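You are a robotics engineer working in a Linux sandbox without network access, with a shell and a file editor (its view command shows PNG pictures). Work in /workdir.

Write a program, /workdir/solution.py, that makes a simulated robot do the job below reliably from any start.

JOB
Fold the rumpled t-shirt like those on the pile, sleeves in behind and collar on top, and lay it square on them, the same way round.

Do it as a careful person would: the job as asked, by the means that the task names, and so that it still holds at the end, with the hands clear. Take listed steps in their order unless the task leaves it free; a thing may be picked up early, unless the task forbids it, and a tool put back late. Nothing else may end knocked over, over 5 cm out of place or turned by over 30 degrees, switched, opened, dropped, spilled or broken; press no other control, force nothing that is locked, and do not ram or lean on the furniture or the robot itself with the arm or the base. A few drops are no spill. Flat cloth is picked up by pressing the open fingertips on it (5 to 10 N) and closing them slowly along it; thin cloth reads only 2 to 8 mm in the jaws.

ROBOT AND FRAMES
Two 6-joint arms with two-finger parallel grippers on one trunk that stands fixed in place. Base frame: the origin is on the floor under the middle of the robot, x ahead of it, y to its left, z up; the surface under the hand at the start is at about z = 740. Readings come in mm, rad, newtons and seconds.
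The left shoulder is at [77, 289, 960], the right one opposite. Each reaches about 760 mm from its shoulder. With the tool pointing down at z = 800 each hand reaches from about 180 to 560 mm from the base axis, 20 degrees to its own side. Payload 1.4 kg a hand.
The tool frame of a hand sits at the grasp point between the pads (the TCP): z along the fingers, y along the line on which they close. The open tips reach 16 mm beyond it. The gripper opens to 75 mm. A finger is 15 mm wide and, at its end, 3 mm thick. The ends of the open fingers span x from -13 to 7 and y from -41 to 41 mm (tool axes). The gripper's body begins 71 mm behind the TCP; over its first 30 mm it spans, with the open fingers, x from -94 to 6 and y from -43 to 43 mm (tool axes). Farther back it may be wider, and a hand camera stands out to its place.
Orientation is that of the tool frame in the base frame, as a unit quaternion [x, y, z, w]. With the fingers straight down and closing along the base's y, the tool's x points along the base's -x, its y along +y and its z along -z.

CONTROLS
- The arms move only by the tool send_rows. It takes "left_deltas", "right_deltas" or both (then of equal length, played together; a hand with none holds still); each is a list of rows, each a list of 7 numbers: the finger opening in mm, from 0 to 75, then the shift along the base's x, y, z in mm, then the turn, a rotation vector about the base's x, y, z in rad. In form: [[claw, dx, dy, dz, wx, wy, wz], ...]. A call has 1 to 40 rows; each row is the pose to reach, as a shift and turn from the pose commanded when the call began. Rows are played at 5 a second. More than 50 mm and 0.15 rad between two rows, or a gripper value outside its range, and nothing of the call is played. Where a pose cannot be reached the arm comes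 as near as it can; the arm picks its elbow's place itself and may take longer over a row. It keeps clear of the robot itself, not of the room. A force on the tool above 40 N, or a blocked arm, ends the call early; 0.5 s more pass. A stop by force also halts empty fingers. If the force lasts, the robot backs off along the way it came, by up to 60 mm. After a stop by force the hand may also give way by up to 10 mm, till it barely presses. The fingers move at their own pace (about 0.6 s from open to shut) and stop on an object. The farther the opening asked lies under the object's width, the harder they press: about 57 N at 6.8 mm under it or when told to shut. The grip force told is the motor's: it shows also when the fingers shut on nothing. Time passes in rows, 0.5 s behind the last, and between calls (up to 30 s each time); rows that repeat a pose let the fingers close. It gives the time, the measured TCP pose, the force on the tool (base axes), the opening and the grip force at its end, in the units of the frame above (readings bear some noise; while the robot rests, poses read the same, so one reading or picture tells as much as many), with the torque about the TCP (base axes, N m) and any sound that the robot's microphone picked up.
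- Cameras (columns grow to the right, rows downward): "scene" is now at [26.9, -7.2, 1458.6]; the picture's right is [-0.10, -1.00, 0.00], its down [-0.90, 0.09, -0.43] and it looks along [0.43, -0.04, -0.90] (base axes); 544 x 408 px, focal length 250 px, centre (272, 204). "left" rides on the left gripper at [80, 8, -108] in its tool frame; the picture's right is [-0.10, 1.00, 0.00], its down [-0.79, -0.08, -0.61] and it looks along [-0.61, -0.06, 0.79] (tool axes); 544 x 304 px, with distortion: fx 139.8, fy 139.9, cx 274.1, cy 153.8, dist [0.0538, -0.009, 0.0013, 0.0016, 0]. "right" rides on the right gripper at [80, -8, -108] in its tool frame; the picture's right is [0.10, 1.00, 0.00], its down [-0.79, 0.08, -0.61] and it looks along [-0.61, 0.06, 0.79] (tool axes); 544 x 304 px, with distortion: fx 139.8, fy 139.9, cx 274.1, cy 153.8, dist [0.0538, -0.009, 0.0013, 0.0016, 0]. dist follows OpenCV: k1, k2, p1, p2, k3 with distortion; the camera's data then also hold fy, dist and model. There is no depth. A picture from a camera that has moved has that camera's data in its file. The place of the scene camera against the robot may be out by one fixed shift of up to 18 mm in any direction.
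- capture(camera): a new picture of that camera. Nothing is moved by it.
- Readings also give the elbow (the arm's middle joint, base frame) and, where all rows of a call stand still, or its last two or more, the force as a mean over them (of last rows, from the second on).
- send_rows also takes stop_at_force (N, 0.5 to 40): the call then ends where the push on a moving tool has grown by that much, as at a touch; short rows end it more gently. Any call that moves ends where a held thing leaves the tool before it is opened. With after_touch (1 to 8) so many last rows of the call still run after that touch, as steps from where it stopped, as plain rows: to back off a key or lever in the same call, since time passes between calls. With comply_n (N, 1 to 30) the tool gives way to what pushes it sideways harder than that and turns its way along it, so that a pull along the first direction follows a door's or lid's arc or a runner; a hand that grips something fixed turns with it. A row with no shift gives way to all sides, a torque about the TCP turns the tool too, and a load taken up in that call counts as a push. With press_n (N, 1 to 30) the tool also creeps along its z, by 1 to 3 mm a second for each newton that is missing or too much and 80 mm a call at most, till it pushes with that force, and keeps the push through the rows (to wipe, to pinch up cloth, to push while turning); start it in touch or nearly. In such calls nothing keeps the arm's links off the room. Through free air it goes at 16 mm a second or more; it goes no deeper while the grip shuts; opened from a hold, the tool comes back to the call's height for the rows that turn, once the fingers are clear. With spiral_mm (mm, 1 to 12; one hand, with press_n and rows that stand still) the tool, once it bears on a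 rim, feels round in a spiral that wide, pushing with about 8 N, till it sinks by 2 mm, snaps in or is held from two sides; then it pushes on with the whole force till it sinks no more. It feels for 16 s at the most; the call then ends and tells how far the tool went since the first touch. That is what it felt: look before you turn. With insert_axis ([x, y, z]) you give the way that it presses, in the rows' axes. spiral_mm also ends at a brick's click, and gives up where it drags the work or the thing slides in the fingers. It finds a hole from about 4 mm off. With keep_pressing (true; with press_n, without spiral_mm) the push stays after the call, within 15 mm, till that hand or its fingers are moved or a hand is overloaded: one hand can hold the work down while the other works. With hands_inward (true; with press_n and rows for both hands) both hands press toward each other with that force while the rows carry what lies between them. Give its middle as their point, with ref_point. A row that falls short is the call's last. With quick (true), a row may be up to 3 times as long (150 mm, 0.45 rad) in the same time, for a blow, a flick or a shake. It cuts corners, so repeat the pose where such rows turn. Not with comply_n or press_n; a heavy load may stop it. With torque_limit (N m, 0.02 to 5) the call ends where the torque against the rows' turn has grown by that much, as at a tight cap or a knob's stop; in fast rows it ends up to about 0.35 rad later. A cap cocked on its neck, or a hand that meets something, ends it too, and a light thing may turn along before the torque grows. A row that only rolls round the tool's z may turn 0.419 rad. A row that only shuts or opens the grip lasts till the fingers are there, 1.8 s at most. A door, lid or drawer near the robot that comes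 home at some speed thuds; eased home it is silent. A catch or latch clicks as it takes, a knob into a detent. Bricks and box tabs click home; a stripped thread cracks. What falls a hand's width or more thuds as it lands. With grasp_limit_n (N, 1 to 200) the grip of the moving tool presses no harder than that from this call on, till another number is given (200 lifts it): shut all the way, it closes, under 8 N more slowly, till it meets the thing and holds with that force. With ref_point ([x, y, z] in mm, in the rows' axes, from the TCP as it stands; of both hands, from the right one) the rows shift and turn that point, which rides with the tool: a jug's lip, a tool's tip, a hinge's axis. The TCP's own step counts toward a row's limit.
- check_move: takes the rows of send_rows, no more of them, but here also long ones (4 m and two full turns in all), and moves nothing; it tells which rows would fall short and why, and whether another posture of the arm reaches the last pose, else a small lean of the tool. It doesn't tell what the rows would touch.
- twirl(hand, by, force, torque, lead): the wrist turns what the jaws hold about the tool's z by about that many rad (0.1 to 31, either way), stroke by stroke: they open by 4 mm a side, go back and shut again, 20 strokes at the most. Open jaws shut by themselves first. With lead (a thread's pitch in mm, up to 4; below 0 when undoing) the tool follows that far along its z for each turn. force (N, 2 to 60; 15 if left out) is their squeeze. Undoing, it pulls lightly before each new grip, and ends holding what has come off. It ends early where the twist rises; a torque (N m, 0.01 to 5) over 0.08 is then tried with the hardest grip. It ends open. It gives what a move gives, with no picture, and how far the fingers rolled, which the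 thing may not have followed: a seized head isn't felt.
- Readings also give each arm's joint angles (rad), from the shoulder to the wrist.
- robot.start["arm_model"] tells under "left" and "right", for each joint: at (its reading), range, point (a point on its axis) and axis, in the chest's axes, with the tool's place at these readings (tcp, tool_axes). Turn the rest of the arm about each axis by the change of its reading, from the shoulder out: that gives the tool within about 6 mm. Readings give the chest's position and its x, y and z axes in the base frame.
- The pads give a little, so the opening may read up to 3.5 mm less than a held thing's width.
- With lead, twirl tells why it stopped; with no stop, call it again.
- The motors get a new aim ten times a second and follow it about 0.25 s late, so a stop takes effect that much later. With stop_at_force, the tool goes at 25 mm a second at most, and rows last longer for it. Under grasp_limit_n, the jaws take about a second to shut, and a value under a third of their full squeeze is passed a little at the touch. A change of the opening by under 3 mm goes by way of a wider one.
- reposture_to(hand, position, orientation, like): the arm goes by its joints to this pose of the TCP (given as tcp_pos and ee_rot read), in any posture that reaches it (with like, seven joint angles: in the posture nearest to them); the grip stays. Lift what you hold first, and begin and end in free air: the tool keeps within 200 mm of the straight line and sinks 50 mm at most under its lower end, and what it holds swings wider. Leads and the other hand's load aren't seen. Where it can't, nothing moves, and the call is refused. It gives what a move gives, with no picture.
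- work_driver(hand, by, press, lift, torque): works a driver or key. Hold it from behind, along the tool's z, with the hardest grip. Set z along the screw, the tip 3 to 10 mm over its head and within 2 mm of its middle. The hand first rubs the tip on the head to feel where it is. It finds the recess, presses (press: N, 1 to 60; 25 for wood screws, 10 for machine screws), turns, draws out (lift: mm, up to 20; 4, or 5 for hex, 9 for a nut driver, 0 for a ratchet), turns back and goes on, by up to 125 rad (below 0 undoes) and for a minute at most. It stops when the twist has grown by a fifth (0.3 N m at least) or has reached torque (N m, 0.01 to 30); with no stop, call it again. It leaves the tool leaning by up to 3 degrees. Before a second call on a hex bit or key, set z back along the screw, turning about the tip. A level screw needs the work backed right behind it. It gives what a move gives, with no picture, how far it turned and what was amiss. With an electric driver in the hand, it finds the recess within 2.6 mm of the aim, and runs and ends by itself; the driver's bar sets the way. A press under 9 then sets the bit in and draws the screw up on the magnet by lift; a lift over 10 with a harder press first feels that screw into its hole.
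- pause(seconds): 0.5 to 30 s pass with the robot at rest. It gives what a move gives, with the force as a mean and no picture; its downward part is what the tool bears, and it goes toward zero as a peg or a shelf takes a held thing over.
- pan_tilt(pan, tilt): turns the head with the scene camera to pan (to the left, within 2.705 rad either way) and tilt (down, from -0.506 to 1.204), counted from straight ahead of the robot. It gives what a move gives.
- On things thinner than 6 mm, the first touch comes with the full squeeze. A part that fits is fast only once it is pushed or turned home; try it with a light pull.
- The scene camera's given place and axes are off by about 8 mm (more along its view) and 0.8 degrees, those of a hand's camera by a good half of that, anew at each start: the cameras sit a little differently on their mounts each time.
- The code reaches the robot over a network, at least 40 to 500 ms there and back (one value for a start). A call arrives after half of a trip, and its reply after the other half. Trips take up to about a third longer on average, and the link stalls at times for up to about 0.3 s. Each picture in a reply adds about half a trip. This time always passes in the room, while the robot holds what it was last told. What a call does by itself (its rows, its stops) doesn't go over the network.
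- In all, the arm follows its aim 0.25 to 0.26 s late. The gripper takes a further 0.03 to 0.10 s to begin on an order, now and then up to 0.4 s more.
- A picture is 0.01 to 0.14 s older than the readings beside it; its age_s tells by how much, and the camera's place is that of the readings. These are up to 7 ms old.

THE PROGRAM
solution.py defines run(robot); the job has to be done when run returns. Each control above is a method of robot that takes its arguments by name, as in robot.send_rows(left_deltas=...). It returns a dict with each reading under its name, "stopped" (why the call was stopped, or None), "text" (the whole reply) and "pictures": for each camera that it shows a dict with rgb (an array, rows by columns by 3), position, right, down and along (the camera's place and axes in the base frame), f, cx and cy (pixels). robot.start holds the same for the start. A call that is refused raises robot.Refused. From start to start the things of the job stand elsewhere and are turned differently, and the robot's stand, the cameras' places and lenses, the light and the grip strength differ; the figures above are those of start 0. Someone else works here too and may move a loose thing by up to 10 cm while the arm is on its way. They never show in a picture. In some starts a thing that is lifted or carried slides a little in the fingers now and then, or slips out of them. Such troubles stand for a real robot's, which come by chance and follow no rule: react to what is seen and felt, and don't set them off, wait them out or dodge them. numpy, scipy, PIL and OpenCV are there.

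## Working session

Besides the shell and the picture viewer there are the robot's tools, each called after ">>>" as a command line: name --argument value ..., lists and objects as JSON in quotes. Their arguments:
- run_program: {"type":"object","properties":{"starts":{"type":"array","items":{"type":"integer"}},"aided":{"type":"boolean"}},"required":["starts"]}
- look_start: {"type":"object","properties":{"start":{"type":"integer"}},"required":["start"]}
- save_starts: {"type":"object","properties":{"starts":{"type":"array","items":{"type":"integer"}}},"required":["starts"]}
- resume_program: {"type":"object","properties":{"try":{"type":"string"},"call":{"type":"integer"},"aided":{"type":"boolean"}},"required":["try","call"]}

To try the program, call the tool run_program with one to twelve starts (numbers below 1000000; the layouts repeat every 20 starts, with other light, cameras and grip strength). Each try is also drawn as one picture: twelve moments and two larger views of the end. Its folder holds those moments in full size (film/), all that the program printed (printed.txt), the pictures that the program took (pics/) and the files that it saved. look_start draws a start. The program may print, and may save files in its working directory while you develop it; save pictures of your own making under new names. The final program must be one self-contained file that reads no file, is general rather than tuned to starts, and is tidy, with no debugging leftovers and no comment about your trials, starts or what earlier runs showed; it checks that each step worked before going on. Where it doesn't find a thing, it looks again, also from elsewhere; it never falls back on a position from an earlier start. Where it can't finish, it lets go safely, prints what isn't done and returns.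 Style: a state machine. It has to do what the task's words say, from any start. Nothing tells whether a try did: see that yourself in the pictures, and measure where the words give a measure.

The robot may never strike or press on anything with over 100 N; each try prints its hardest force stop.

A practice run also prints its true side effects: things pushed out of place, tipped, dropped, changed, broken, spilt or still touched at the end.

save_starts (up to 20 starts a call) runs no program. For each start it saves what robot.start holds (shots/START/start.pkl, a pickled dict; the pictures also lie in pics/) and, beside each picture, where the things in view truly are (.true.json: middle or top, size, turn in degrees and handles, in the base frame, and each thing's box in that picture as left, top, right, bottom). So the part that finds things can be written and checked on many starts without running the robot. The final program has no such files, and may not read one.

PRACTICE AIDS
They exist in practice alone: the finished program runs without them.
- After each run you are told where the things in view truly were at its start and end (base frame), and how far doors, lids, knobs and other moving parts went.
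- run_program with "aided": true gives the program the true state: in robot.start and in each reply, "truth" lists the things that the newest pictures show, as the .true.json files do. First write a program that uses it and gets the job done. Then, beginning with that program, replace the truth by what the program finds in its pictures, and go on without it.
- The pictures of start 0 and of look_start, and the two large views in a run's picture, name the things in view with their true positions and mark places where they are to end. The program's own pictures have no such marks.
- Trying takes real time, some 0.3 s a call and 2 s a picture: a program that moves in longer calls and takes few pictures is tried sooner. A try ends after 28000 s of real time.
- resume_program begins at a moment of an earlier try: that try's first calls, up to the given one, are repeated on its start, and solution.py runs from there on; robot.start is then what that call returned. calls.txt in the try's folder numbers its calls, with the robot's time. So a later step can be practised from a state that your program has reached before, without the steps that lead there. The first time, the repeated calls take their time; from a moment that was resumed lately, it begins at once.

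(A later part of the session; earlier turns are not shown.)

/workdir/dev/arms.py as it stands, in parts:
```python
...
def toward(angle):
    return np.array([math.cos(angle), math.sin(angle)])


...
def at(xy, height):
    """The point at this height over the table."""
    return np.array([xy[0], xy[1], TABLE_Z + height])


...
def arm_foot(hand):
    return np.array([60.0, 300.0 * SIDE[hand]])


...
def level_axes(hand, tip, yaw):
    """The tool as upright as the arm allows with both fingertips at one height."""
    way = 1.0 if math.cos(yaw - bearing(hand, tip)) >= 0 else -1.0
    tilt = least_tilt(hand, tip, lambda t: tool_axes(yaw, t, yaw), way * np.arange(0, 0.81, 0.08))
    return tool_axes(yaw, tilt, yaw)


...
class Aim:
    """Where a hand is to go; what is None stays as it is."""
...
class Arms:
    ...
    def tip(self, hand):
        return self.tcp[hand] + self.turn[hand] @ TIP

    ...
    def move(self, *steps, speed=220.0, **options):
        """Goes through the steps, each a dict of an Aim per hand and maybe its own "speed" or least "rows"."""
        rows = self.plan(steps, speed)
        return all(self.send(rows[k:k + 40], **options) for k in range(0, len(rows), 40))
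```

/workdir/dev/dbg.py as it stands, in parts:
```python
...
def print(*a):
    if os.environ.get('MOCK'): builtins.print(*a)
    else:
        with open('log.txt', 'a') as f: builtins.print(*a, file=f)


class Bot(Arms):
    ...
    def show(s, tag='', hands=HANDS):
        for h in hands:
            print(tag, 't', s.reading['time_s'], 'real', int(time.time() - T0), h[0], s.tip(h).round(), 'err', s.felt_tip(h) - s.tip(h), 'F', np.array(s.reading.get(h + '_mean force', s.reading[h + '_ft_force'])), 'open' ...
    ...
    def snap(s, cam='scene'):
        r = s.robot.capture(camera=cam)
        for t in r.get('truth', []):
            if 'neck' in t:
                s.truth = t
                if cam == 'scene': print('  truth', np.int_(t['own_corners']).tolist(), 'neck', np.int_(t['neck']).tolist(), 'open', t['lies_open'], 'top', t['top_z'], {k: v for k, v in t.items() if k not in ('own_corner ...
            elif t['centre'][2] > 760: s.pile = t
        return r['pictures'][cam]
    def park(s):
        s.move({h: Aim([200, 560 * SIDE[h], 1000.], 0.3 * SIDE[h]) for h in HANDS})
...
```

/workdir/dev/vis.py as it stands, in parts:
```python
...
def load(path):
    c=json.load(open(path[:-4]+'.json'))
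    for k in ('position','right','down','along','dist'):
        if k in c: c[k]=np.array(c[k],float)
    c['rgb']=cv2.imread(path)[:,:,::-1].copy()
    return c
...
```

View /workdir/view/a.png

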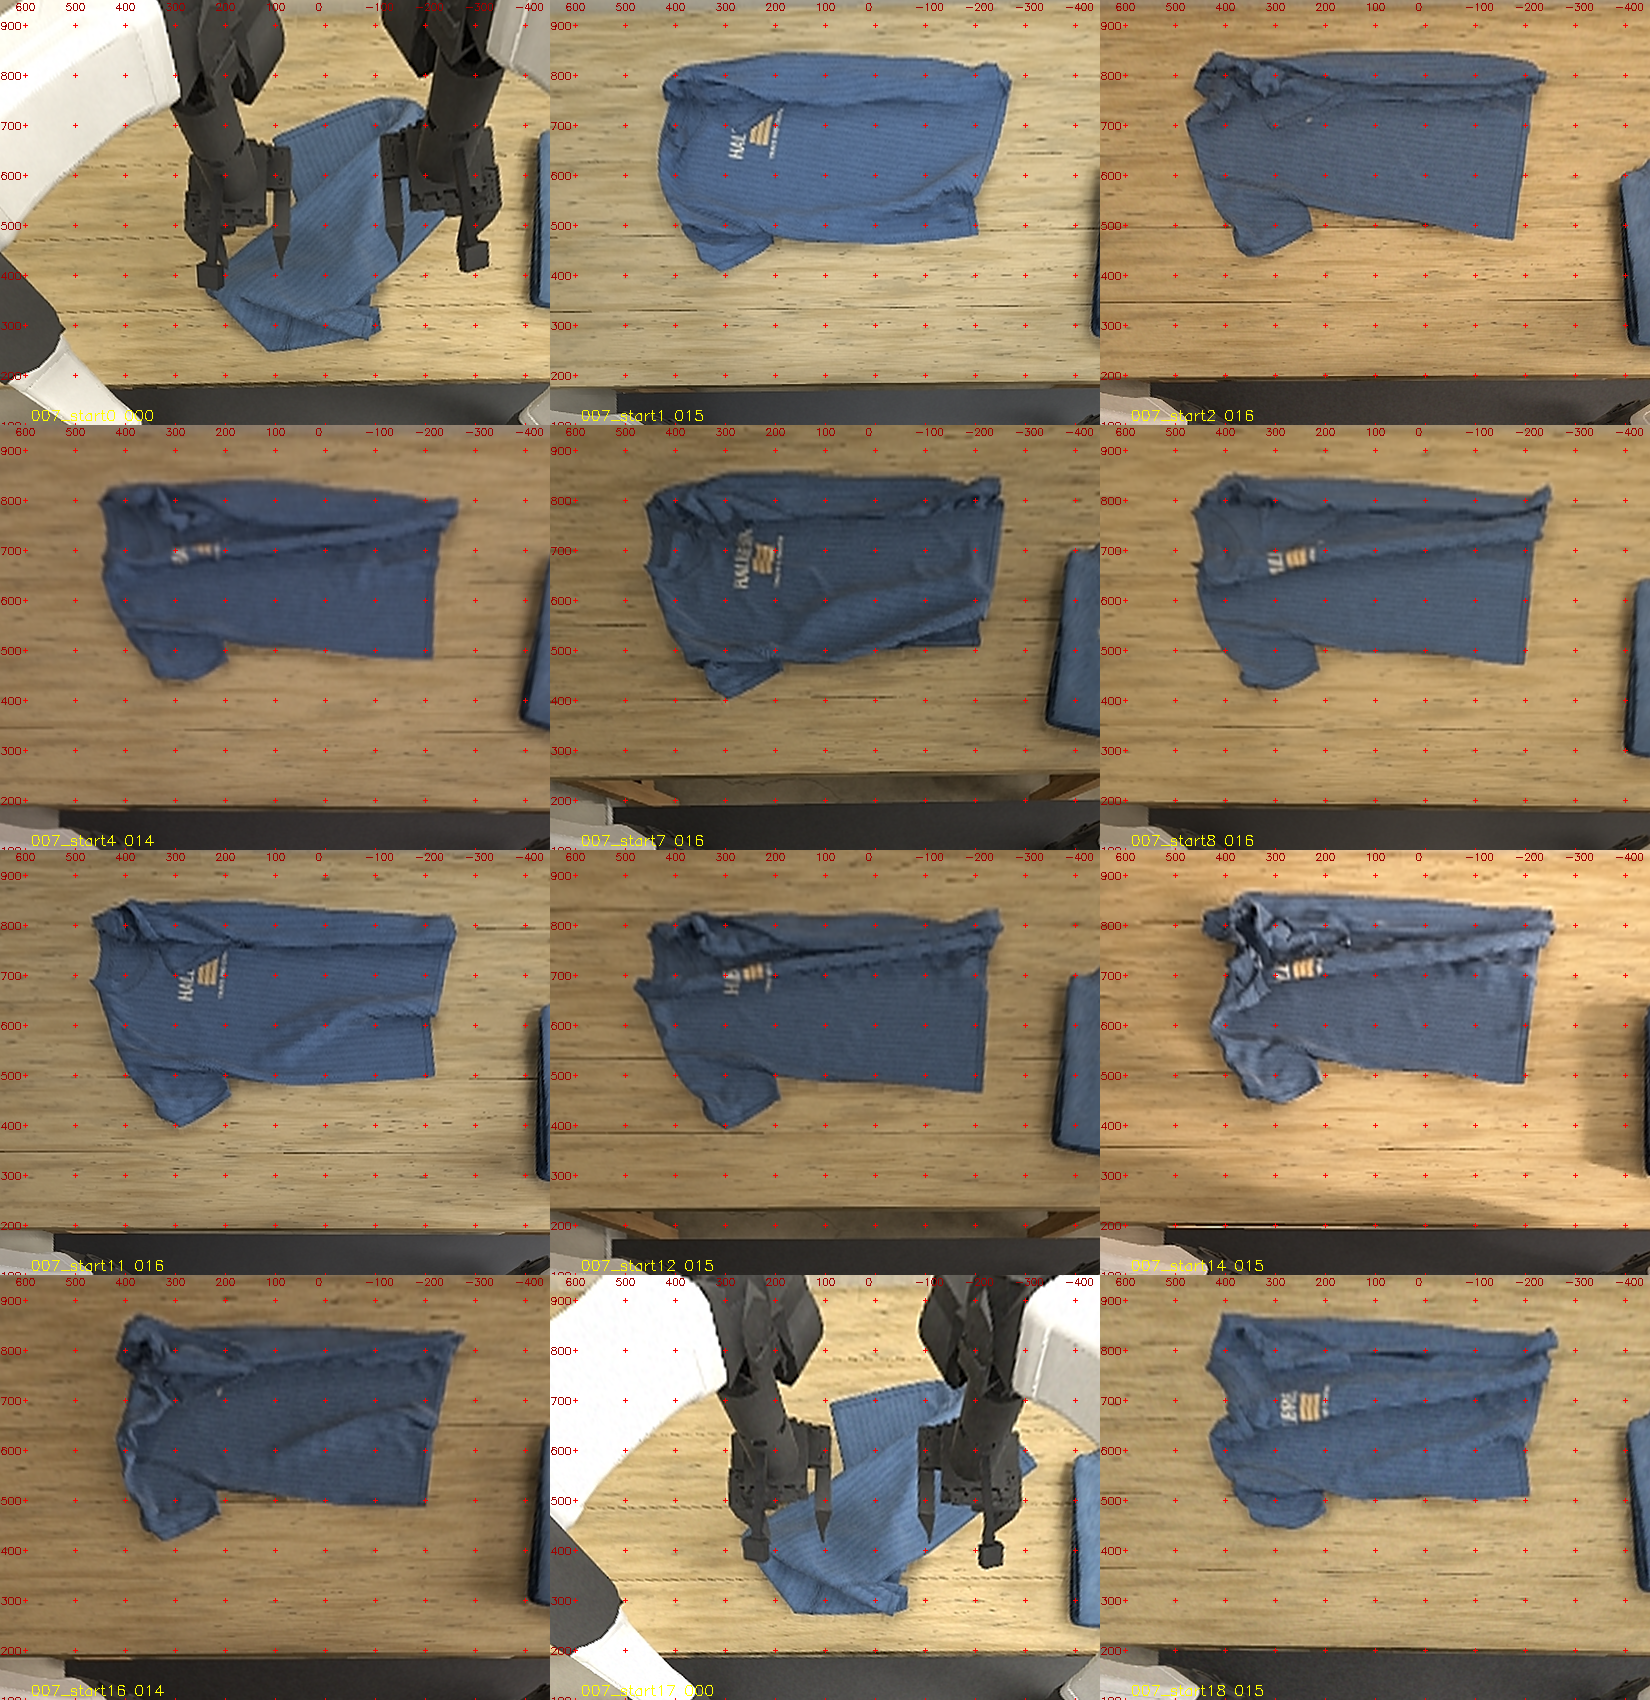

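View /workdir/runs/007_start2/film.png

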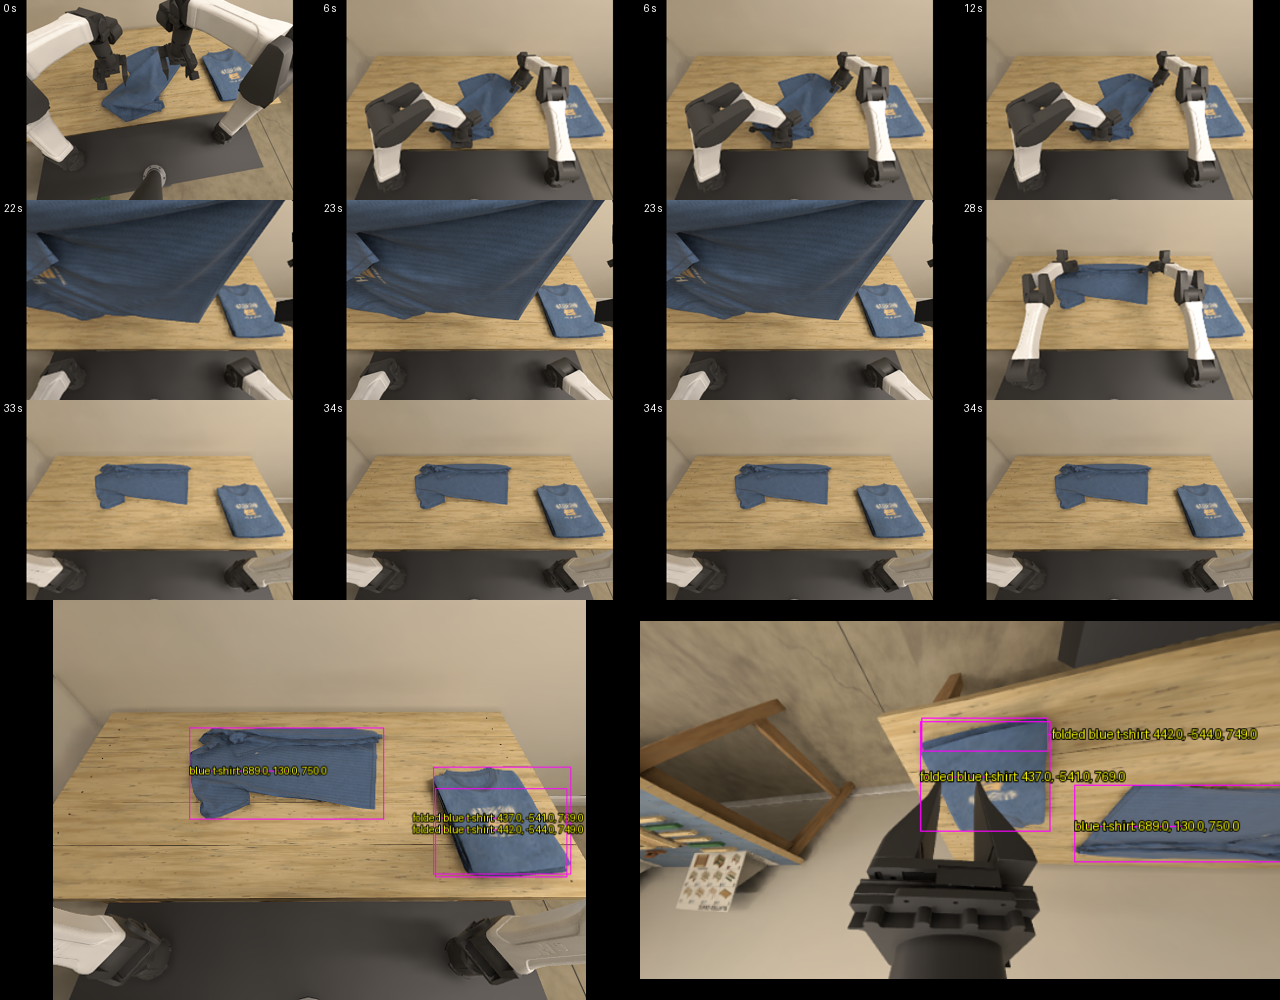

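```bash
cd /workdir && cat > /tmp/a.py <<'E'
import json,numpy as np
for k in range(20):
    T=json.load(open(f'shots/{k}/pics/000_scene.true.json'))['things']
    for f in ('right','left'): T+=json.load(open(f'shots/{k}/pics/000_{f}.true.json'))['things']
    p=[t for t in T if 'neck' not in t and t['centre'][2]>760]
    if not p: print(k,'none');continue
    p=p[0];c=np.array(p['centre'][:2]);a=np.radians(p['yaw']+90);e1=np.array([np.cos(a),np.sin(a)]);e2=np.array([-e1[1],e1[0]])
    NL=c-175*e1+125*e2;FL=c+165*e1+125*e2;NR=c-175*e1-125*e2;FR=c+150*e1-125*e2
    L=np.array([60,300]);R=np.array([60,-300]);n=np.linalg.norm
    print(k,c,round(np.degrees(a)),'NL',NL.round(),int(n(NL-L)),'FL',int(n(FL-L)),'NR',NR.round(),int(n(NR-R)),'FR',int(n(FR-R)))
print(T)
E
python3 /tmp/a.py; cat runs/007_start2/log.txt | cut -c1-220; cat runs/007_start2/calls.txt | cut -c1-150
```

```text
0 none
1 none
2 none
3 [ 393. -491.] -3 NL [ 225. -357.] 677 FL 842 NR [ 212. -607.] 342 FR 575
4 none
5 [ 463. -537.] 14 NL [ 263. -458.] 784 FL 860 NR [ 323. -701.] 479 FR 662
6 [ 422. -524.] 3 NL [ 241. -408.] 731 FL 864 NR [ 254. -658.] 407 FR 620
7 none
8 none
9 none
10 [ 419. -412.] -6 NL [ 258. -269.] 602 FL 808 NR [ 232. -518.] 277 FR 555
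11 [ 467. -554.] 1 NL [ 290. -432.] 767 FL 923 NR [ 294. -682.] 448 FR 674
12 none
13 none
14 none
15 [ 404. -613.] -5 NL [ 241. -473.] 794 FL 956 NR [ 219. -722.] 451 FR 660
16 none
17 none
18 none
19 none
[{'name': 'blue t-shirt', 'centre': [400.0, 9.0, 753.0], 'corners': [[700.0, -94.0, 745.0], [330.0, 253.0, 758.0], [220.0, -64.0, 751.0], [556.0, -315.0, 742.0]], 'top_z': 791.0, 'own_corners': [[633.0, 116.0, 742.0], [556.0, -315.0, 742.0], [231.0, -67.0, 741.0], [284.0, -66.0, 751.0]], 'lies_open': 0.46, 'neck': [295.0, 180.0, 747.0], 'box': [203, 119, 349, 238]}, {'name': 'blue t-shirt', 'centre': [400.0, 9.0, 753.0], 'corners': [[700.0, -94.0, 745.0], [330.0, 253.0, 758.0], [220.0, -64.0, 751.0], [556.0, -315.0, 742.0]], 'top_z': 791.0, 'own_corners': [[633.0, 116.0, 742.0], [556.0, -315.0, 742.0], [231.0, -67.0, 741.0], [284.0, -66.0, 751.0]], 'lies_open': 0.46, 'neck': [295.0, 180.0, 747.0], 'box': [234, 39, 459, 206]}, {'name': 'blue t-shirt', 'centre': [400.0, 9.0, 753.0], 'corners': [[700.0, -94.0, 745.0], [330.0, 253.0, 758.0], [220.0, -64.0, 751.0], [556.0, -315.0, 742.0]], 'top_z': 791.0, 'own_corners': [[633.0, 116.0, 742.0], [556.0, -315.0, 742.0], [231.0, -67.0, 741.0], [284.0, -66.0, 751.0]], 'lies_open': 0.46, 'neck': [295.0, 180.0, 747.0], 'box': [171, 25, 351, 203]}]
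VAR 60 pos 15
press t 5.8 real 24 l [236.  88. 739.] err [-3.9  6.3  4.6] F [-3.6  0.9 14.4] open 60.2 0.0
press t 5.8 real 24 r [ 594. -274.  739.] err [-3.3 -0.1  4.1] F [4.6 0.3 8. ] open 59.8 0.1
closed t 12.0 real 141 l [236.  88. 737.] err [8.8 5.9 5.4] F [ 1.2  1.5 15.6] open 7.0 7.9
closed t 12.0 real 141 r [ 594. -274.  736.] err [8.9 5.7 7. ] F [2.7 1.1 8.8] open 4.2 12.2
up t 14.1 real 175 l [236.  88. 782.] err [ 1.4  1.  -1.7] F [ 0.2  0.  -2.2] open 3.2 52.0
up t 14.1 real 175 r [ 594. -274.  782.] err [ 0.5  1.2 -2. ] F [-3.7  0.5 -1.3] open 3.8 10.7
lift t 22.2 real 303 l [ 250.  390. 1410.] err [ 2.6 -1.4 -2.8] F [ 0.2 -1.6 -1.9] open 2.9 51.9
lift t 22.2 real 303 r [ 250. -190. 1410.] err [-0.7  2.9 -2.2] F [0.4 0.2 0.8] open 3.5 9.0
  truth [[275, -178, 966], [253, -195, 1388], [247, 330, 1231], [306, 361, 898]] neck [257, 440, 1259] open 0.14 top 1412.0 {}
laid t 28.2 real 364 l [770. 350. 790.] err [-4.1 -2.2 -0.7] F [0.4 0.1 1.2] open 2.9 52.4
laid t 28.2 real 364 r [ 770. -230.  790.] err [-3.8  1.2 -4.2] F [-6.   0.1  2.3] open 3.5 8.2
end t 33.5 real 384 l [ 200.  560. 1000.] err [ 0.1 -2.7 -2. ] F [0.9 2.  1.9] open 29.8 0.0
end t 33.5 real 384 r [ 200. -560. 1000.] err [-0.6  2.8 -1.4] F [ 0.9 -3.2  1.3] open 30.4 0.1
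  truth [[492, -199, 742], [755, -251, 760], [699, 293, 746], [447, 344, 750]] neck [717, 383, 765] open 0.62 top 798.0 {}
1 1.4 s pan_tilt
2 5.8 s send_rows
3 12.0 s send_rows
4 14.1 s send_rows
5 14.5 s capture
6 15.2 s capture
7 22.2 s send_rows
8 22.6 s capture
9 28.2 s send_rows
10 33.5 s send_rows
11 33.9 s capture
```

```bash
cd /workdir && cp dev/e.py dev/e007.py && cat > dev/e.py <<'E'
def run(robot):
    b = Bot(robot)
    t = robot.start['truth'][0]; c = np.array(t['own_corners'])[:, :2]
    d = c[1] - c[0]; a = np.arctan2(d[1], d[0]) - np.arctan2(-432, -69)
    Q = lambda v: c[1] + Rotation.from_rotvec([0, 0, a]).apply([v[0] - 616, v[1] + 321, 0])[:2]
    robot.pan_tilt(pan=0, tilt=1.0); b.park(); b.snap(); print('PILE', b.pile)
    pc = np.array(b.pile['centre'][:2]); pa = np.radians(b.pile['yaw'] + 90); e1, e2 = toward(pa), toward(pa + np.pi / 2)
    def hover(**g):
        aims = {}
        for h, (p, hh, yaw) in g.items():
            p = np.array([max(p[0], 235), p[1]]); aims[h] = Aim(at(p, hh), grip=60, axes=level_axes(h, at(p, 10), yaw))
        b.move({h: Aim(v.tip + [0, 0, 90], grip=60, axes=v.axes) for h, v in aims.items()}, aims); b.show('hover', list(g))
        for h in g: print('POSE', h, [float(v) for v in b.reading[h + '_tcp_pos'] + b.reading[h + '_ee_rot']]); b.snap(h)
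        b.snap()
        b.move({h: Aim(b.tip(h) + [0, 0, 90]) for h in g})
    hover(left=(Q([265, 88]), 55, -1.57), right=(Q([605, -295]), 55, a - 0.78))
    hover(left=(Q([660, 111]), 55, -0.3), right=(Q([287, -79]), 55, 0))
    hover(left=(Q([400, 300]), 3, 0), right=(pc - 125 * e2, 90, pa))
    hover(left=(Q([650, 200]), 3, 0), right=(pc - 125 * e2 + 140 * e1, 36, pa))
    b.park()
    for r in (715, 730, 745):
        for be in (-75, -50):
            p = arm_foot('left') + r * toward(np.radians(be))
            if r == 715 and be == -75: b.move({'left': Aim([450, 0, 1000.], 0), 'right': Aim([300, -700, 1000.], -0.5)})
            b.move({'left': Aim(at(p, 130), 0)}, {'left': Aim(at(p, 70), 0)}); b.show(f'reach {r} {be}', ['left']); print(np.degrees(np.arccos(-b.turn['left'][2, 2])))
            if be == -75: b.snap()
E
cat > dev/mk.sh <<'E'
cd /workdir; cat dev/arms.py dev/dbg.py dev/e.py > solution.py; python3 -c "import solution"; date
E
sh dev/mk.sh
```

```text
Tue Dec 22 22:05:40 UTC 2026
```

>>> run_program --starts '[20,21,22,23,24,25,26,27,28,29,30,31]' --aided true

```text
start 20: the program ran to its end; ended at 52 s after 34 calls; force stops 0; side effects: none; picture: runs/008_start20/film.png
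truly, at the start (base frame, mm): blue t-shirt middle [454.0, 0.0, 753.0], its own corners (two of the hem, then the upper outer ends) [[685.0, 111.0, 742.0], [616.0, -321.0, 742.0], [287.0, -79.0, 741.0], [340.0, -78.0, 751.0]], the middle of its top edge [347.0, 169.0, 747.0], 46% lying open
truly, at the end (base frame, mm): blue t-shirt middle [454.0, 0.0, 753.0], its own corners (two of the hem, then the upper outer ends) [[685.0, 111.0, 742.0], [616.0, -321.0, 742.0], [287.0, -79.0, 741.0], [340.0, -78.0, 751.0]], the middle of its top edge [347.0, 169.0, 747.0], 46% lying open; folded blue t-shirt middle [516.0, -539.0, 769.0], turned -91.0 degrees; folded blue t-shirt middle [521.0, -550.0, 749.0], turned -94.0 degrees

start 21: the program ran to its end; ended at 48 s after 34 calls; force stops 0; side effects: none; picture: runs/008_start21/film.png
truly, at the start (base frame, mm): blue t-shirt middle [454.0, 5.0, 753.0], its own corners (two of the hem, then the upper outer ends) [[681.0, 125.0, 742.0], [627.0, -310.0, 742.0], [290.0, -80.0, 741.0], [342.0, -77.0, 751.0]], the middle of its top edge [340.0, 170.0, 747.0], 46% lying open; folded blue t-shirt middle [446.0, -553.0, 769.0], turned -94.0 degrees; folded blue t-shirt middle [451.0, -566.0, 749.0], turned -96.0 degrees
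truly, at the end (base frame, mm): blue t-shirt middle [454.0, 5.0, 753.0], its own corners (two of the hem, then the upper outer ends) [[681.0, 125.0, 742.0], [627.0, -310.0, 742.0], [290.0, -80.0, 741.0], [342.0, -77.0, 751.0]], the middle of its top edge [340.0, 170.0, 747.0], 46% lying open; folded blue t-shirt middle [450.0, -555.0, 769.0], turned -92.0 degrees; folded blue t-shirt middle [451.0, -566.0, 749.0], turned -96.0 degrees

start 22: the program ran to its end; ended at 51 s after 34 calls; force stops 0; side effects: none; picture: runs/008_start22/film.png
truly, at the start (base frame, mm): blue t-shirt middle [424.0, 10.0, 753.0], its own corners (two of the hem, then the upper outer ends) [[649.0, 134.0, 742.0], [603.0, -302.0, 742.0], [262.0, -78.0, 741.0], [314.0, -74.0, 751.0]], the middle of its top edge [308.0, 173.0, 747.0], 46% lying open; folded blue t-shirt middle [437.0, -541.0, 769.0], turned -85.0 degrees; folded blue t-shirt middle [442.0, -544.0, 749.0], turned -88.0 degrees
truly, at the end (base frame, mm): blue t-shirt middle [424.0, 10.0, 753.0], its own corners (two of the hem, then the upper outer ends) [[649.0, 134.0, 742.0], [603.0, -302.0, 742.0], [262.0, -78.0, 741.0], [314.0, -74.0, 751.0]], the middle of its top edge [308.0, 173.0, 747.0], 46% lying open; folded blue t-shirt middle [438.0, -541.0, 769.0], turned -85.0 degrees; folded blue t-shirt middle [443.0, -544.0, 749.0], turned -88.0 degrees

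start 23: the program ran to its end; ended at 50 s after 34 calls; force stops 0; side effects: none; picture: runs/008_start23/film.png
truly, at the start (base frame, mm): blue t-shirt middle [385.0, 79.0, 753.0], its own corners (two of the hem, then the upper outer ends) [[630.0, 154.0, 742.0], [496.0, -263.0, 742.0], [208.0, 26.0, 741.0], [260.0, 20.0, 751.0]], the middle of its top edge [304.0, 262.0, 747.0], 46% lying open
truly, at the end (base frame, mm): blue t-shirt middle [385.0, 79.0, 753.0], its own corners (two of the hem, then the upper outer ends) [[630.0, 154.0, 742.0], [496.0, -263.0, 742.0], [208.0, 26.0, 741.0], [260.0, 20.0, 751.0]], the middle of its top edge [304.0, 262.0, 747.0], 46% lying open; folded blue t-shirt middle [394.0, -491.0, 769.0], turned -93.0 degrees; folded blue t-shirt middle [399.0, -503.0, 749.0], turned -95.0 degrees

start 24: the program ran to its end; ended at 59 s after 34 calls; force stops 0; side effects: none; picture: runs/008_start24/film.png
truly, at the start (base frame, mm): blue t-shirt middle [421.0, 9.0, 753.0], its own corners (two of the hem, then the upper outer ends) [[653.0, 118.0, 742.0], [579.0, -314.0, 742.0], [253.0, -68.0, 741.0], [305.0, -68.0, 751.0]], the middle of its top edge [315.0, 179.0, 747.0], 46% lying open
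truly, at the end (base frame, mm): blue t-shirt middle [421.0, 9.0, 753.0], its own corners (two of the hem, then the upper outer ends) [[653.0, 118.0, 742.0], [579.0, -314.0, 742.0], [253.0, -68.0, 741.0], [305.0, -68.0, 751.0]], the middle of its top edge [315.0, 179.0, 747.0], 46% lying open; folded blue t-shirt middle [513.0, -533.0, 769.0], turned -99.0 degrees; folded blue t-shirt middle [515.0, -542.0, 749.0], turned -102.0 degrees

start 25: the program ran to its end; ended at 54 s after 34 calls; force stops 0; side effects: none; picture: runs/008_start25/film.png
truly, at the start (base frame, mm): blue t-shirt middle [402.0, 6.0, 753.0], its own corners (two of the hem, then the upper outer ends) [[633.0, 118.0, 742.0], [564.0, -315.0, 742.0], [235.0, -73.0, 741.0], [288.0, -72.0, 751.0]], the middle of its top edge [294.0, 175.0, 747.0], 46% lying open
truly, at the end (base frame, mm): blue t-shirt middle [402.0, 6.0, 753.0], its own corners (two of the hem, then the upper outer ends) [[633.0, 118.0, 742.0], [564.0, -315.0, 742.0], [235.0, -73.0, 741.0], [288.0, -72.0, 751.0]], the middle of its top edge [294.0, 175.0, 747.0], 46% lying open; folded blue t-shirt middle [467.0, -538.0, 769.0], turned -76.0 degrees; folded blue t-shirt middle [468.0, -541.0, 749.0], turned -78.0 degrees

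start 26: the program ran to its end; ended at 48 s after 34 calls; force stops 0; side effects: none; picture: runs/008_start26/film.png
truly, at the start (base frame, mm): blue t-shirt middle [374.0, 7.0, 753.0], its own corners (two of the hem, then the upper outer ends) [[605.0, 119.0, 742.0], [537.0, -314.0, 742.0], [207.0, -73.0, 741.0], [260.0, -71.0, 751.0]], the middle of its top edge [266.0, 175.0, 747.0], 46% lying open; folded blue t-shirt middle [422.0, -524.0, 769.0], turned -87.0 degrees; folded blue t-shirt middle [427.0, -530.0, 749.0], turned -90.0 degrees
truly, at the end (base frame, mm): blue t-shirt middle [374.0, 7.0, 753.0], its own corners (two of the hem, then the upper outer ends) [[605.0, 119.0, 742.0], [537.0, -314.0, 742.0], [207.0, -73.0, 741.0], [260.0, -71.0, 751.0]], the middle of its top edge [266.0, 175.0, 747.0], 46% lying open; folded blue t-shirt middle [423.0, -524.0, 769.0], turned -87.0 degrees; folded blue t-shirt middle [428.0, -529.0, 749.0], turned -90.0 degrees

start 27: the program ran to its end; ended at 57 s after 34 calls; force stops 0; side effects: none; picture: runs/008_start27/film.png
truly, at the start (base frame, mm): blue t-shirt middle [475.0, 52.0, 753.0], its own corners (two of the hem, then the upper outer ends) [[710.0, 153.0, 742.0], [624.0, -276.0, 742.0], [305.0, -21.0, 741.0], [357.0, -22.0, 751.0]], the middle of its top edge [374.0, 224.0, 747.0], 45% lying open; folded blue t-shirt middle [488.0, -488.0, 769.0], turned -97.0 degrees
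truly, at the end (base frame, mm): blue t-shirt middle [475.0, 52.0, 753.0], its own corners (two of the hem, then the upper outer ends) [[710.0, 153.0, 742.0], [624.0, -276.0, 742.0], [305.0, -21.0, 741.0], [357.0, -22.0, 751.0]], the middle of its top edge [374.0, 224.0, 747.0], 45% lying open; folded blue t-shirt middle [495.0, -492.0, 769.0], turned -96.0 degrees; folded blue t-shirt middle [499.0, -506.0, 749.0], turned -98.0 degrees

start 28: the program ran to its end; ended at 51 s after 34 calls; force stops 0; side effects: none; picture: runs/008_start28/film.png
truly, at the start (base frame, mm): blue t-shirt middle [445.0, 0.0, 753.0], its own corners (two of the hem, then the upper outer ends) [[680.0, 104.0, 742.0], [597.0, -326.0, 742.0], [276.0, -74.0, 741.0], [328.0, -74.0, 751.0]], the middle of its top edge [343.0, 172.0, 747.0], 45% lying open
truly, at the end (base frame, mm): blue t-shirt middle [445.0, 0.0, 753.0], its own corners (two of the hem, then the upper outer ends) [[680.0, 104.0, 742.0], [597.0, -326.0, 742.0], [276.0, -74.0, 741.0], [328.0, -74.0, 751.0]], the middle of its top edge [343.0, 172.0, 747.0], 45% lying open; folded blue t-shirt middle [467.0, -541.0, 769.0], turned -92.0 degrees; folded blue t-shirt middle [472.0, -553.0, 749.0], turned -95.0 degrees

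start 29: the program ran to its end; ended at 62 s after 34 calls; force stops 0; side effects: none; picture: runs/008_start29/film.png
truly, at the start (base frame, mm): blue t-shirt middle [395.0, 51.0, 753.0], its own corners (two of the hem, then the upper outer ends) [[626.0, 163.0, 742.0], [557.0, -270.0, 742.0], [228.0, -28.0, 741.0], [281.0, -27.0, 751.0]], the middle of its top edge [287.0, 220.0, 747.0], 46% lying open; folded blue t-shirt middle [462.0, -475.0, 769.0], turned -96.0 degrees
truly, at the end (base frame, mm): blue t-shirt middle [395.0, 51.0, 753.0], its own corners (two of the hem, then the upper outer ends) [[629.0, 162.0, 742.0], [552.0, -275.0, 742.0], [228.0, -28.0, 741.0], [280.0, -27.0, 751.0]], the middle of its top edge [287.0, 220.0, 747.0], 46% lying open; folded blue t-shirt middle [456.0, -483.0, 769.0], turned -89.0 degrees; folded blue t-shirt middle [466.0, -492.0, 749.0], turned -98.0 degrees

start 30: the program ran to its end; ended at 54 s after 34 calls; force stops 0; side effects: none; picture: runs/008_start30/film.png
truly, at the start (base frame, mm): blue t-shirt middle [377.0, 112.0, 753.0], its own corners (two of the hem, then the upper outer ends) [[596.0, 245.0, 742.0], [569.0, -192.0, 742.0], [218.0, 16.0, 741.0], [270.0, 23.0, 751.0]], the middle of its top edge [253.0, 269.0, 747.0], 45% lying open; folded blue t-shirt middle [419.0, -412.0, 769.0], turned -96.0 degrees; folded blue t-shirt middle [423.0, -425.0, 749.0], turned -99.0 degrees
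truly, at the end (base frame, mm): blue t-shirt middle [377.0, 112.0, 753.0], its own corners (two of the hem, then the upper outer ends) [[596.0, 245.0, 742.0], [569.0, -192.0, 742.0], [218.0, 16.0, 741.0], [270.0, 23.0, 751.0]], the middle of its top edge [253.0, 269.0, 747.0], 45% lying open; folded blue t-shirt middle [419.0, -412.0, 769.0], turned -96.0 degrees; folded blue t-shirt middle [423.0, -425.0, 749.0], turned -99.0 degrees

start 31: the program ran to its end; ended at 50 s after 34 calls; force stops 0; side effects: none; picture: runs/008_start31/film.png
truly, at the start (base frame, mm): blue t-shirt middle [431.0, 34.0, 753.0], its own corners (two of the hem, then the upper outer ends) [[674.0, 115.0, 742.0], [550.0, -306.0, 742.0], [255.0, -23.0, 741.0], [307.0, -28.0, 751.0]], the middle of its top edge [346.0, 215.0, 747.0], 46% lying open; folded blue t-shirt middle [467.0, -554.0, 769.0], turned -89.0 degrees; folded blue t-shirt middle [473.0, -562.0, 749.0], turned -92.0 degrees
truly, at the end (base frame, mm): blue t-shirt middle [431.0, 34.0, 753.0], its own corners (two of the hem, then the upper outer ends) [[674.0, 115.0, 742.0], [550.0, -306.0, 742.0], [255.0, -23.0, 741.0], [307.0, -28.0, 751.0]], the middle of its top edge [346.0, 215.0, 747.0], 46% lying open; folded blue t-shirt middle [472.0, -556.0, 769.0], turned -89.0 degrees; folded blue t-shirt middle [475.0, -562.0, 749.0], turned -91.0 degrees
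```

>>> run_program --starts '[32,33,34,35,36,37,38,39]' --aided true

```text
start 32: the program ran to its end; ended at 62 s after 34 calls; force stops 0; side effects: none; picture: runs/009_start32/film.png
truly, at the start (base frame, mm): blue t-shirt middle [459.0, 47.0, 753.0], its own corners (two of the hem, then the upper outer ends) [[696.0, 146.0, 742.0], [605.0, -282.0, 742.0], [288.0, -23.0, 741.0], [341.0, -25.0, 751.0]], the middle of its top edge [360.0, 221.0, 747.0], 46% lying open
truly, at the end (base frame, mm): blue t-shirt middle [459.0, 47.0, 753.0], its own corners (two of the hem, then the upper outer ends) [[696.0, 146.0, 742.0], [605.0, -282.0, 742.0], [288.0, -23.0, 741.0], [341.0, -25.0, 751.0]], the middle of its top edge [360.0, 221.0, 747.0], 46% lying open; folded blue t-shirt middle [526.0, -499.0, 769.0], turned -95.0 degrees; folded blue t-shirt middle [530.0, -513.0, 749.0], turned -98.0 degrees

start 33: the program ran to its end; ended at 68 s after 34 calls; force stops 0; side effects: none; picture: runs/009_start33/film.png
truly, at the start (base frame, mm): blue t-shirt middle [364.0, 24.0, 753.0], its own corners (two of the hem, then the upper outer ends) [[599.0, 127.0, 742.0], [514.0, -303.0, 742.0], [194.0, -49.0, 741.0], [246.0, -50.0, 751.0]], the middle of its top edge [262.0, 197.0, 747.0], 46% lying open; folded blue t-shirt middle [445.0, -521.0, 769.0], turned -84.0 degrees
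truly, at the end (base frame, mm): blue t-shirt middle [364.0, 24.0, 753.0], its own corners (two of the hem, then the upper outer ends) [[599.0, 127.0, 742.0], [514.0, -303.0, 742.0], [194.0, -49.0, 741.0], [246.0, -50.0, 751.0]], the middle of its top edge [262.0, 197.0, 747.0], 46% lying open; folded blue t-shirt middle [447.0, -522.0, 769.0], turned -84.0 degrees; folded blue t-shirt middle [451.0, -523.0, 749.0], turned -86.0 degrees

start 34: the program ran to its end; ended at 50 s after 34 calls; force stops 0; side effects: none; picture: runs/009_start34/film.png
truly, at the start (base frame, mm): blue t-shirt middle [411.0, 14.0, 753.0], its own corners (two of the hem, then the upper outer ends) [[651.0, 105.0, 742.0], [544.0, -320.0, 742.0], [237.0, -50.0, 741.0], [290.0, -54.0, 751.0]], the middle of its top edge [318.0, 191.0, 747.0], 46% lying open
truly, at the end (base frame, mm): blue t-shirt middle [411.0, 14.0, 753.0], its own corners (two of the hem, then the upper outer ends) [[651.0, 105.0, 742.0], [544.0, -320.0, 742.0], [237.0, -50.0, 741.0], [290.0, -54.0, 751.0]], the middle of its top edge [318.0, 191.0, 747.0], 46% lying open; folded blue t-shirt middle [469.0, -559.0, 769.0], turned -88.0 degrees; folded blue t-shirt middle [475.0, -565.0, 749.0], turned -90.0 degrees

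start 35: the program ran to its end; ended at 64 s after 34 calls; force stops 0; side effects: none; picture: runs/009_start35/film.png
truly, at the start (base frame, mm): blue t-shirt middle [364.0, -59.0, 753.0], its own corners (two of the hem, then the upper outer ends) [[601.0, 40.0, 742.0], [510.0, -388.0, 742.0], [193.0, -129.0, 741.0], [246.0, -131.0, 751.0]], the middle of its top edge [265.0, 115.0, 747.0], 46% lying open; folded blue t-shirt middle [404.0, -613.0, 769.0], turned -95.0 degrees; folded blue t-shirt middle [408.0, -628.0, 749.0], turned -97.0 degrees
truly, at the end (base frame, mm): blue t-shirt middle [364.0, -59.0, 753.0], its own corners (two of the hem, then the upper outer ends) [[601.0, 40.0, 742.0], [510.0, -388.0, 742.0], [193.0, -129.0, 741.0], [246.0, -131.0, 751.0]], the middle of its top edge [265.0, 115.0, 747.0], 46% lying open; folded blue t-shirt middle [407.0, -615.0, 769.0], turned -94.0 degrees; folded blue t-shirt middle [411.0, -628.0, 749.0], turned -97.0 degrees

start 36: the program ran to its end; ended at 52 s after 34 calls; force stops 0; side effects: none; picture: runs/009_start36/film.png
truly, at the start (base frame, mm): blue t-shirt middle [448.0, 31.0, 753.0], its own corners (two of the hem, then the upper outer ends) [[671.0, 158.0, 742.0], [631.0, -278.0, 742.0], [286.0, -59.0, 741.0], [339.0, -54.0, 751.0]], the middle of its top edge [329.0, 192.0, 747.0], 46% lying open
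truly, at the end (base frame, mm): blue t-shirt middle [448.0, 31.0, 753.0], its own corners (two of the hem, then the upper outer ends) [[671.0, 158.0, 742.0], [631.0, -278.0, 742.0], [286.0, -59.0, 741.0], [339.0, -54.0, 751.0]], the middle of its top edge [329.0, 192.0, 747.0], 46% lying open; folded blue t-shirt middle [459.0, -528.0, 769.0], turned -93.0 degrees; folded blue t-shirt middle [464.0, -540.0, 749.0], turned -96.0 degrees

start 37: the program ran to its end; ended at 48 s after 34 calls; force stops 0; side effects: none; picture: runs/009_start37/film.png
truly, at the start (base frame, mm): blue t-shirt middle [453.0, 25.0, 753.0], its own corners (two of the hem, then the upper outer ends) [[698.0, 103.0, 742.0], [569.0, -316.0, 742.0], [277.0, -30.0, 741.0], [329.0, -37.0, 751.0]], the middle of its top edge [370.0, 207.0, 747.0], 46% lying open; folded blue t-shirt middle [422.0, -514.0, 769.0], turned -89.0 degrees; folded blue t-shirt middle [428.0, -522.0, 749.0], turned -92.0 degrees
truly, at the end (base frame, mm): blue t-shirt middle [453.0, 25.0, 753.0], its own corners (two of the hem, then the upper outer ends) [[698.0, 103.0, 742.0], [569.0, -316.0, 742.0], [277.0, -30.0, 741.0], [329.0, -37.0, 751.0]], the middle of its top edge [370.0, 207.0, 747.0], 46% lying open; folded blue t-shirt middle [422.0, -514.0, 769.0], turned -89.0 degrees; folded blue t-shirt middle [428.0, -522.0, 749.0], turned -92.0 degrees

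start 38: the program ran to its end; ended at 50 s after 34 calls; force stops 0; side effects: none; picture: runs/009_start38/film.png
truly, at the start (base frame, mm): blue t-shirt middle [441.0, 12.0, 753.0], its own corners (two of the hem, then the upper outer ends) [[676.0, 114.0, 742.0], [590.0, -316.0, 742.0], [271.0, -61.0, 741.0], [323.0, -62.0, 751.0]], the middle of its top edge [340.0, 184.0, 747.0], 46% lying open
truly, at the end (base frame, mm): blue t-shirt middle [441.0, 12.0, 753.0], its own corners (two of the hem, then the upper outer ends) [[676.0, 114.0, 742.0], [590.0, -316.0, 742.0], [271.0, -61.0, 741.0], [323.0, -62.0, 751.0]], the middle of its top edge [340.0, 184.0, 747.0], 46% lying open; folded blue t-shirt middle [508.0, -542.0, 769.0], turned -83.0 degrees; folded blue t-shirt middle [507.0, -541.0, 749.0], turned -85.0 degrees

start 39: the program ran to its end; ended at 54 s after 34 calls; force stops 1, the hardest at 40 N; side effects: none; picture: runs/009_start39/film.png
truly, at the start (base frame, mm): blue t-shirt middle [400.0, 9.0, 753.0], its own corners (two of the hem, then the upper outer ends) [[633.0, 116.0, 742.0], [556.0, -315.0, 742.0], [231.0, -67.0, 741.0], [284.0, -66.0, 751.0]], the middle of its top edge [295.0, 180.0, 747.0], 46% lying open
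truly, at the end (base frame, mm): blue t-shirt middle [400.0, 9.0, 753.0], its own corners (two of the hem, then the upper outer ends) [[633.0, 116.0, 742.0], [556.0, -315.0, 742.0], [231.0, -67.0, 741.0], [284.0, -66.0, 751.0]], the middle of its top edge [295.0, 180.0, 747.0], 46% lying open; folded blue t-shirt middle [411.0, -547.0, 769.0], turned -85.0 degrees; folded blue t-shirt middle [416.0, -549.0, 749.0], turned -87.0 degrees
```

```bash
cd /workdir; cut -c1-200 runs/008_start20/log.txt
```

```text
  truth [[685, 111, 742], [616, -321, 742], [287, -79, 741], [340, -78, 751]] neck [347, 169, 747] open 0.46 top 791.0 {}
PILE {'name': 'folded blue t-shirt', 'centre': [506.0, -534.0, 769.0], 'size': [286.0, 372.0, 20.0], 'yaw': -92.0, 'tilt': 0, 'foot_top_z': [760.0, 779.0]}
hover t 8.6 real 7 l [265.  88. 795.] err [-5.2  2.2  2.6] F [-0.2  0.3  0.8] open 60.0 0.1
hover t 8.6 real 7 r [ 605. -295.  795.] err [-5.   1.2  1.9] F [-2.1 -0.3  1.7] open 60.0 0.0
POSE left [260.1, 93.0, 813.6, 0.703, 0.711, -0.003, -0.012]
POSE right [594.2, -288.2, 811.1, 0.368, 0.915, -0.063, 0.152]
  truth [[685, 111, 742], [616, -321, 742], [287, -79, 741], [340, -78, 751]] neck [347, 169, 747] open 0.46 top 791.0 {}
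hover t 14.3 real 15 l [660. 111. 795.] err [-6.6  1.5  1.4] F [-0.9  0.2  1.3] open 60.0 0.0
hover t 14.3 real 15 r [287. -79. 795.] err [-5.7 -3.3  2. ] F [-0.4  0.6  1.6] open 60.0 0.0
POSE left [642.4, 116.0, 807.9, 0.148, 0.943, -0.045, 0.294]
POSE right [278.6, -82.2, 813.1, -0.004, 1.0, -0.004, -0.01]
  truth [[685, 111, 742], [616, -321, 742], [287, -79, 741], [340, -78, 751]] neck [347, 169, 747] open 0.46 top 791.0 {}
hover t 20.7 real 22 l [400. 300. 743.] err [-4.3 -1.3  4.7] F [-0.4 -1.7  1.5] open 60.0 0.0
hover t 20.7 real 22 r [ 502. -659.  830.] err [-4.7  1.6  1.2] F [-0.1 -0.2  2. ] open 60.0 0.1
POSE left [393.0, 298.7, 763.8, -0.004, 1.0, 0.0, -0.01]
POSE right [487.6, -656.9, 844.5, 0.023, 0.977, -0.004, 0.213]
  truth [[685, 111, 742], [616, -321, 742], [287, -79, 741], [340, -78, 751]] neck [347, 169, 747] open 0.46 top 791.0 {}
hover t 25.7 real 28 l [650. 200. 743.] err [-4.8 -0.4  1.1] F [0.5 1.5 2.2] open 60.0 0.0
hover t 25.7 real 28 r [ 642. -664.  776.] err [13.1 -6.  25.2] F [-1.3  0.2  9.6] open 59.8 0.1
POSE left [635.1, 199.7, 756.9, 0.005, 0.971, -0.002, 0.24]
POSE right [640.8, -666.7, 809.1, 0.01, 0.904, -0.111, 0.412]
  truth [[685, 111, 742], [616, -321, 742], [287, -79, 741], [340, -78, 751]] neck [347, 169, 747] open 0.46 top 791.0 {}
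  NOTE ['left hand out of reach, approached as far as the arm can: row 11 (row 11: the arm would meet the other arm; short by 24.0 mm and 0.07 rad)']
reach 715 -75 t 38.0 real 42 l [ 252. -366.  874.] err [0. 0. 0.] F [ 0.5 -0.8  2.7] open 60.0 0.0
50.874073218192926
  truth [[685, 111, 742], [616, -321, 742], [287, -79, 741], [340, -78, 751]] neck [347, 169, 747] open 0.46 top 791.0 {}
reach 715 -50 t 40.8 real 45 l [ 520. -248.  810.] err [3.1 1.2 2.5] F [-2.9  3.6  1.9] open 60.0 0.1
57.9864527003524
  NOTE ["left hand out of reach, approached as far as the arm can: row 10 (row 10: the arm would meet the robot's body; short by 31.0 mm and 0.0 rad)"]
reach 730 -75 t 43.5 real 47 l [ 249. -405.  810.] err [-1.  -2.  34.7] F [-1.7  7.3  2.8] open 60.0 0.1
60.58682728055153
  truth [[685, 111, 742], [616, -321, 742], [287, -79, 741], [340, -78, 751]] neck [347, 169, 747] open 0.46 top 791.0 {}
reach 730 -50 t 46.6 real 50 l [ 529. -259.  810.] err [ 0.8 -2.  33.1] F [-0.2  0.   1.6] open 60.0 0.0
63.62367643988497
  NOTE ["left hand out of reach, approached as far as the arm can: row 10 (row 10: the arm would meet the robot's body; short by 14.0 mm and 0.0 rad)"]
reach 745 -75 t 49.3 real 53 l [ 254. -421.  861.] err [0. 0. 0.] F [0.4 0.7 4.5] open 60.0 0.0
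68.51626469391283
  truth [[685, 111, 742], [616, -321, 742], [287, -79, 741], [340, -78, 751]] neck [347, 169, 747] open 0.46 top 791.0 {}
reach 745 -50 t 52.3 real 56 l [ 539. -271.  810.] err [-0.5  1.7 -7.3] F [-0.3  1.9  2.4] open 60.0 0.0
71.4323034621863
```

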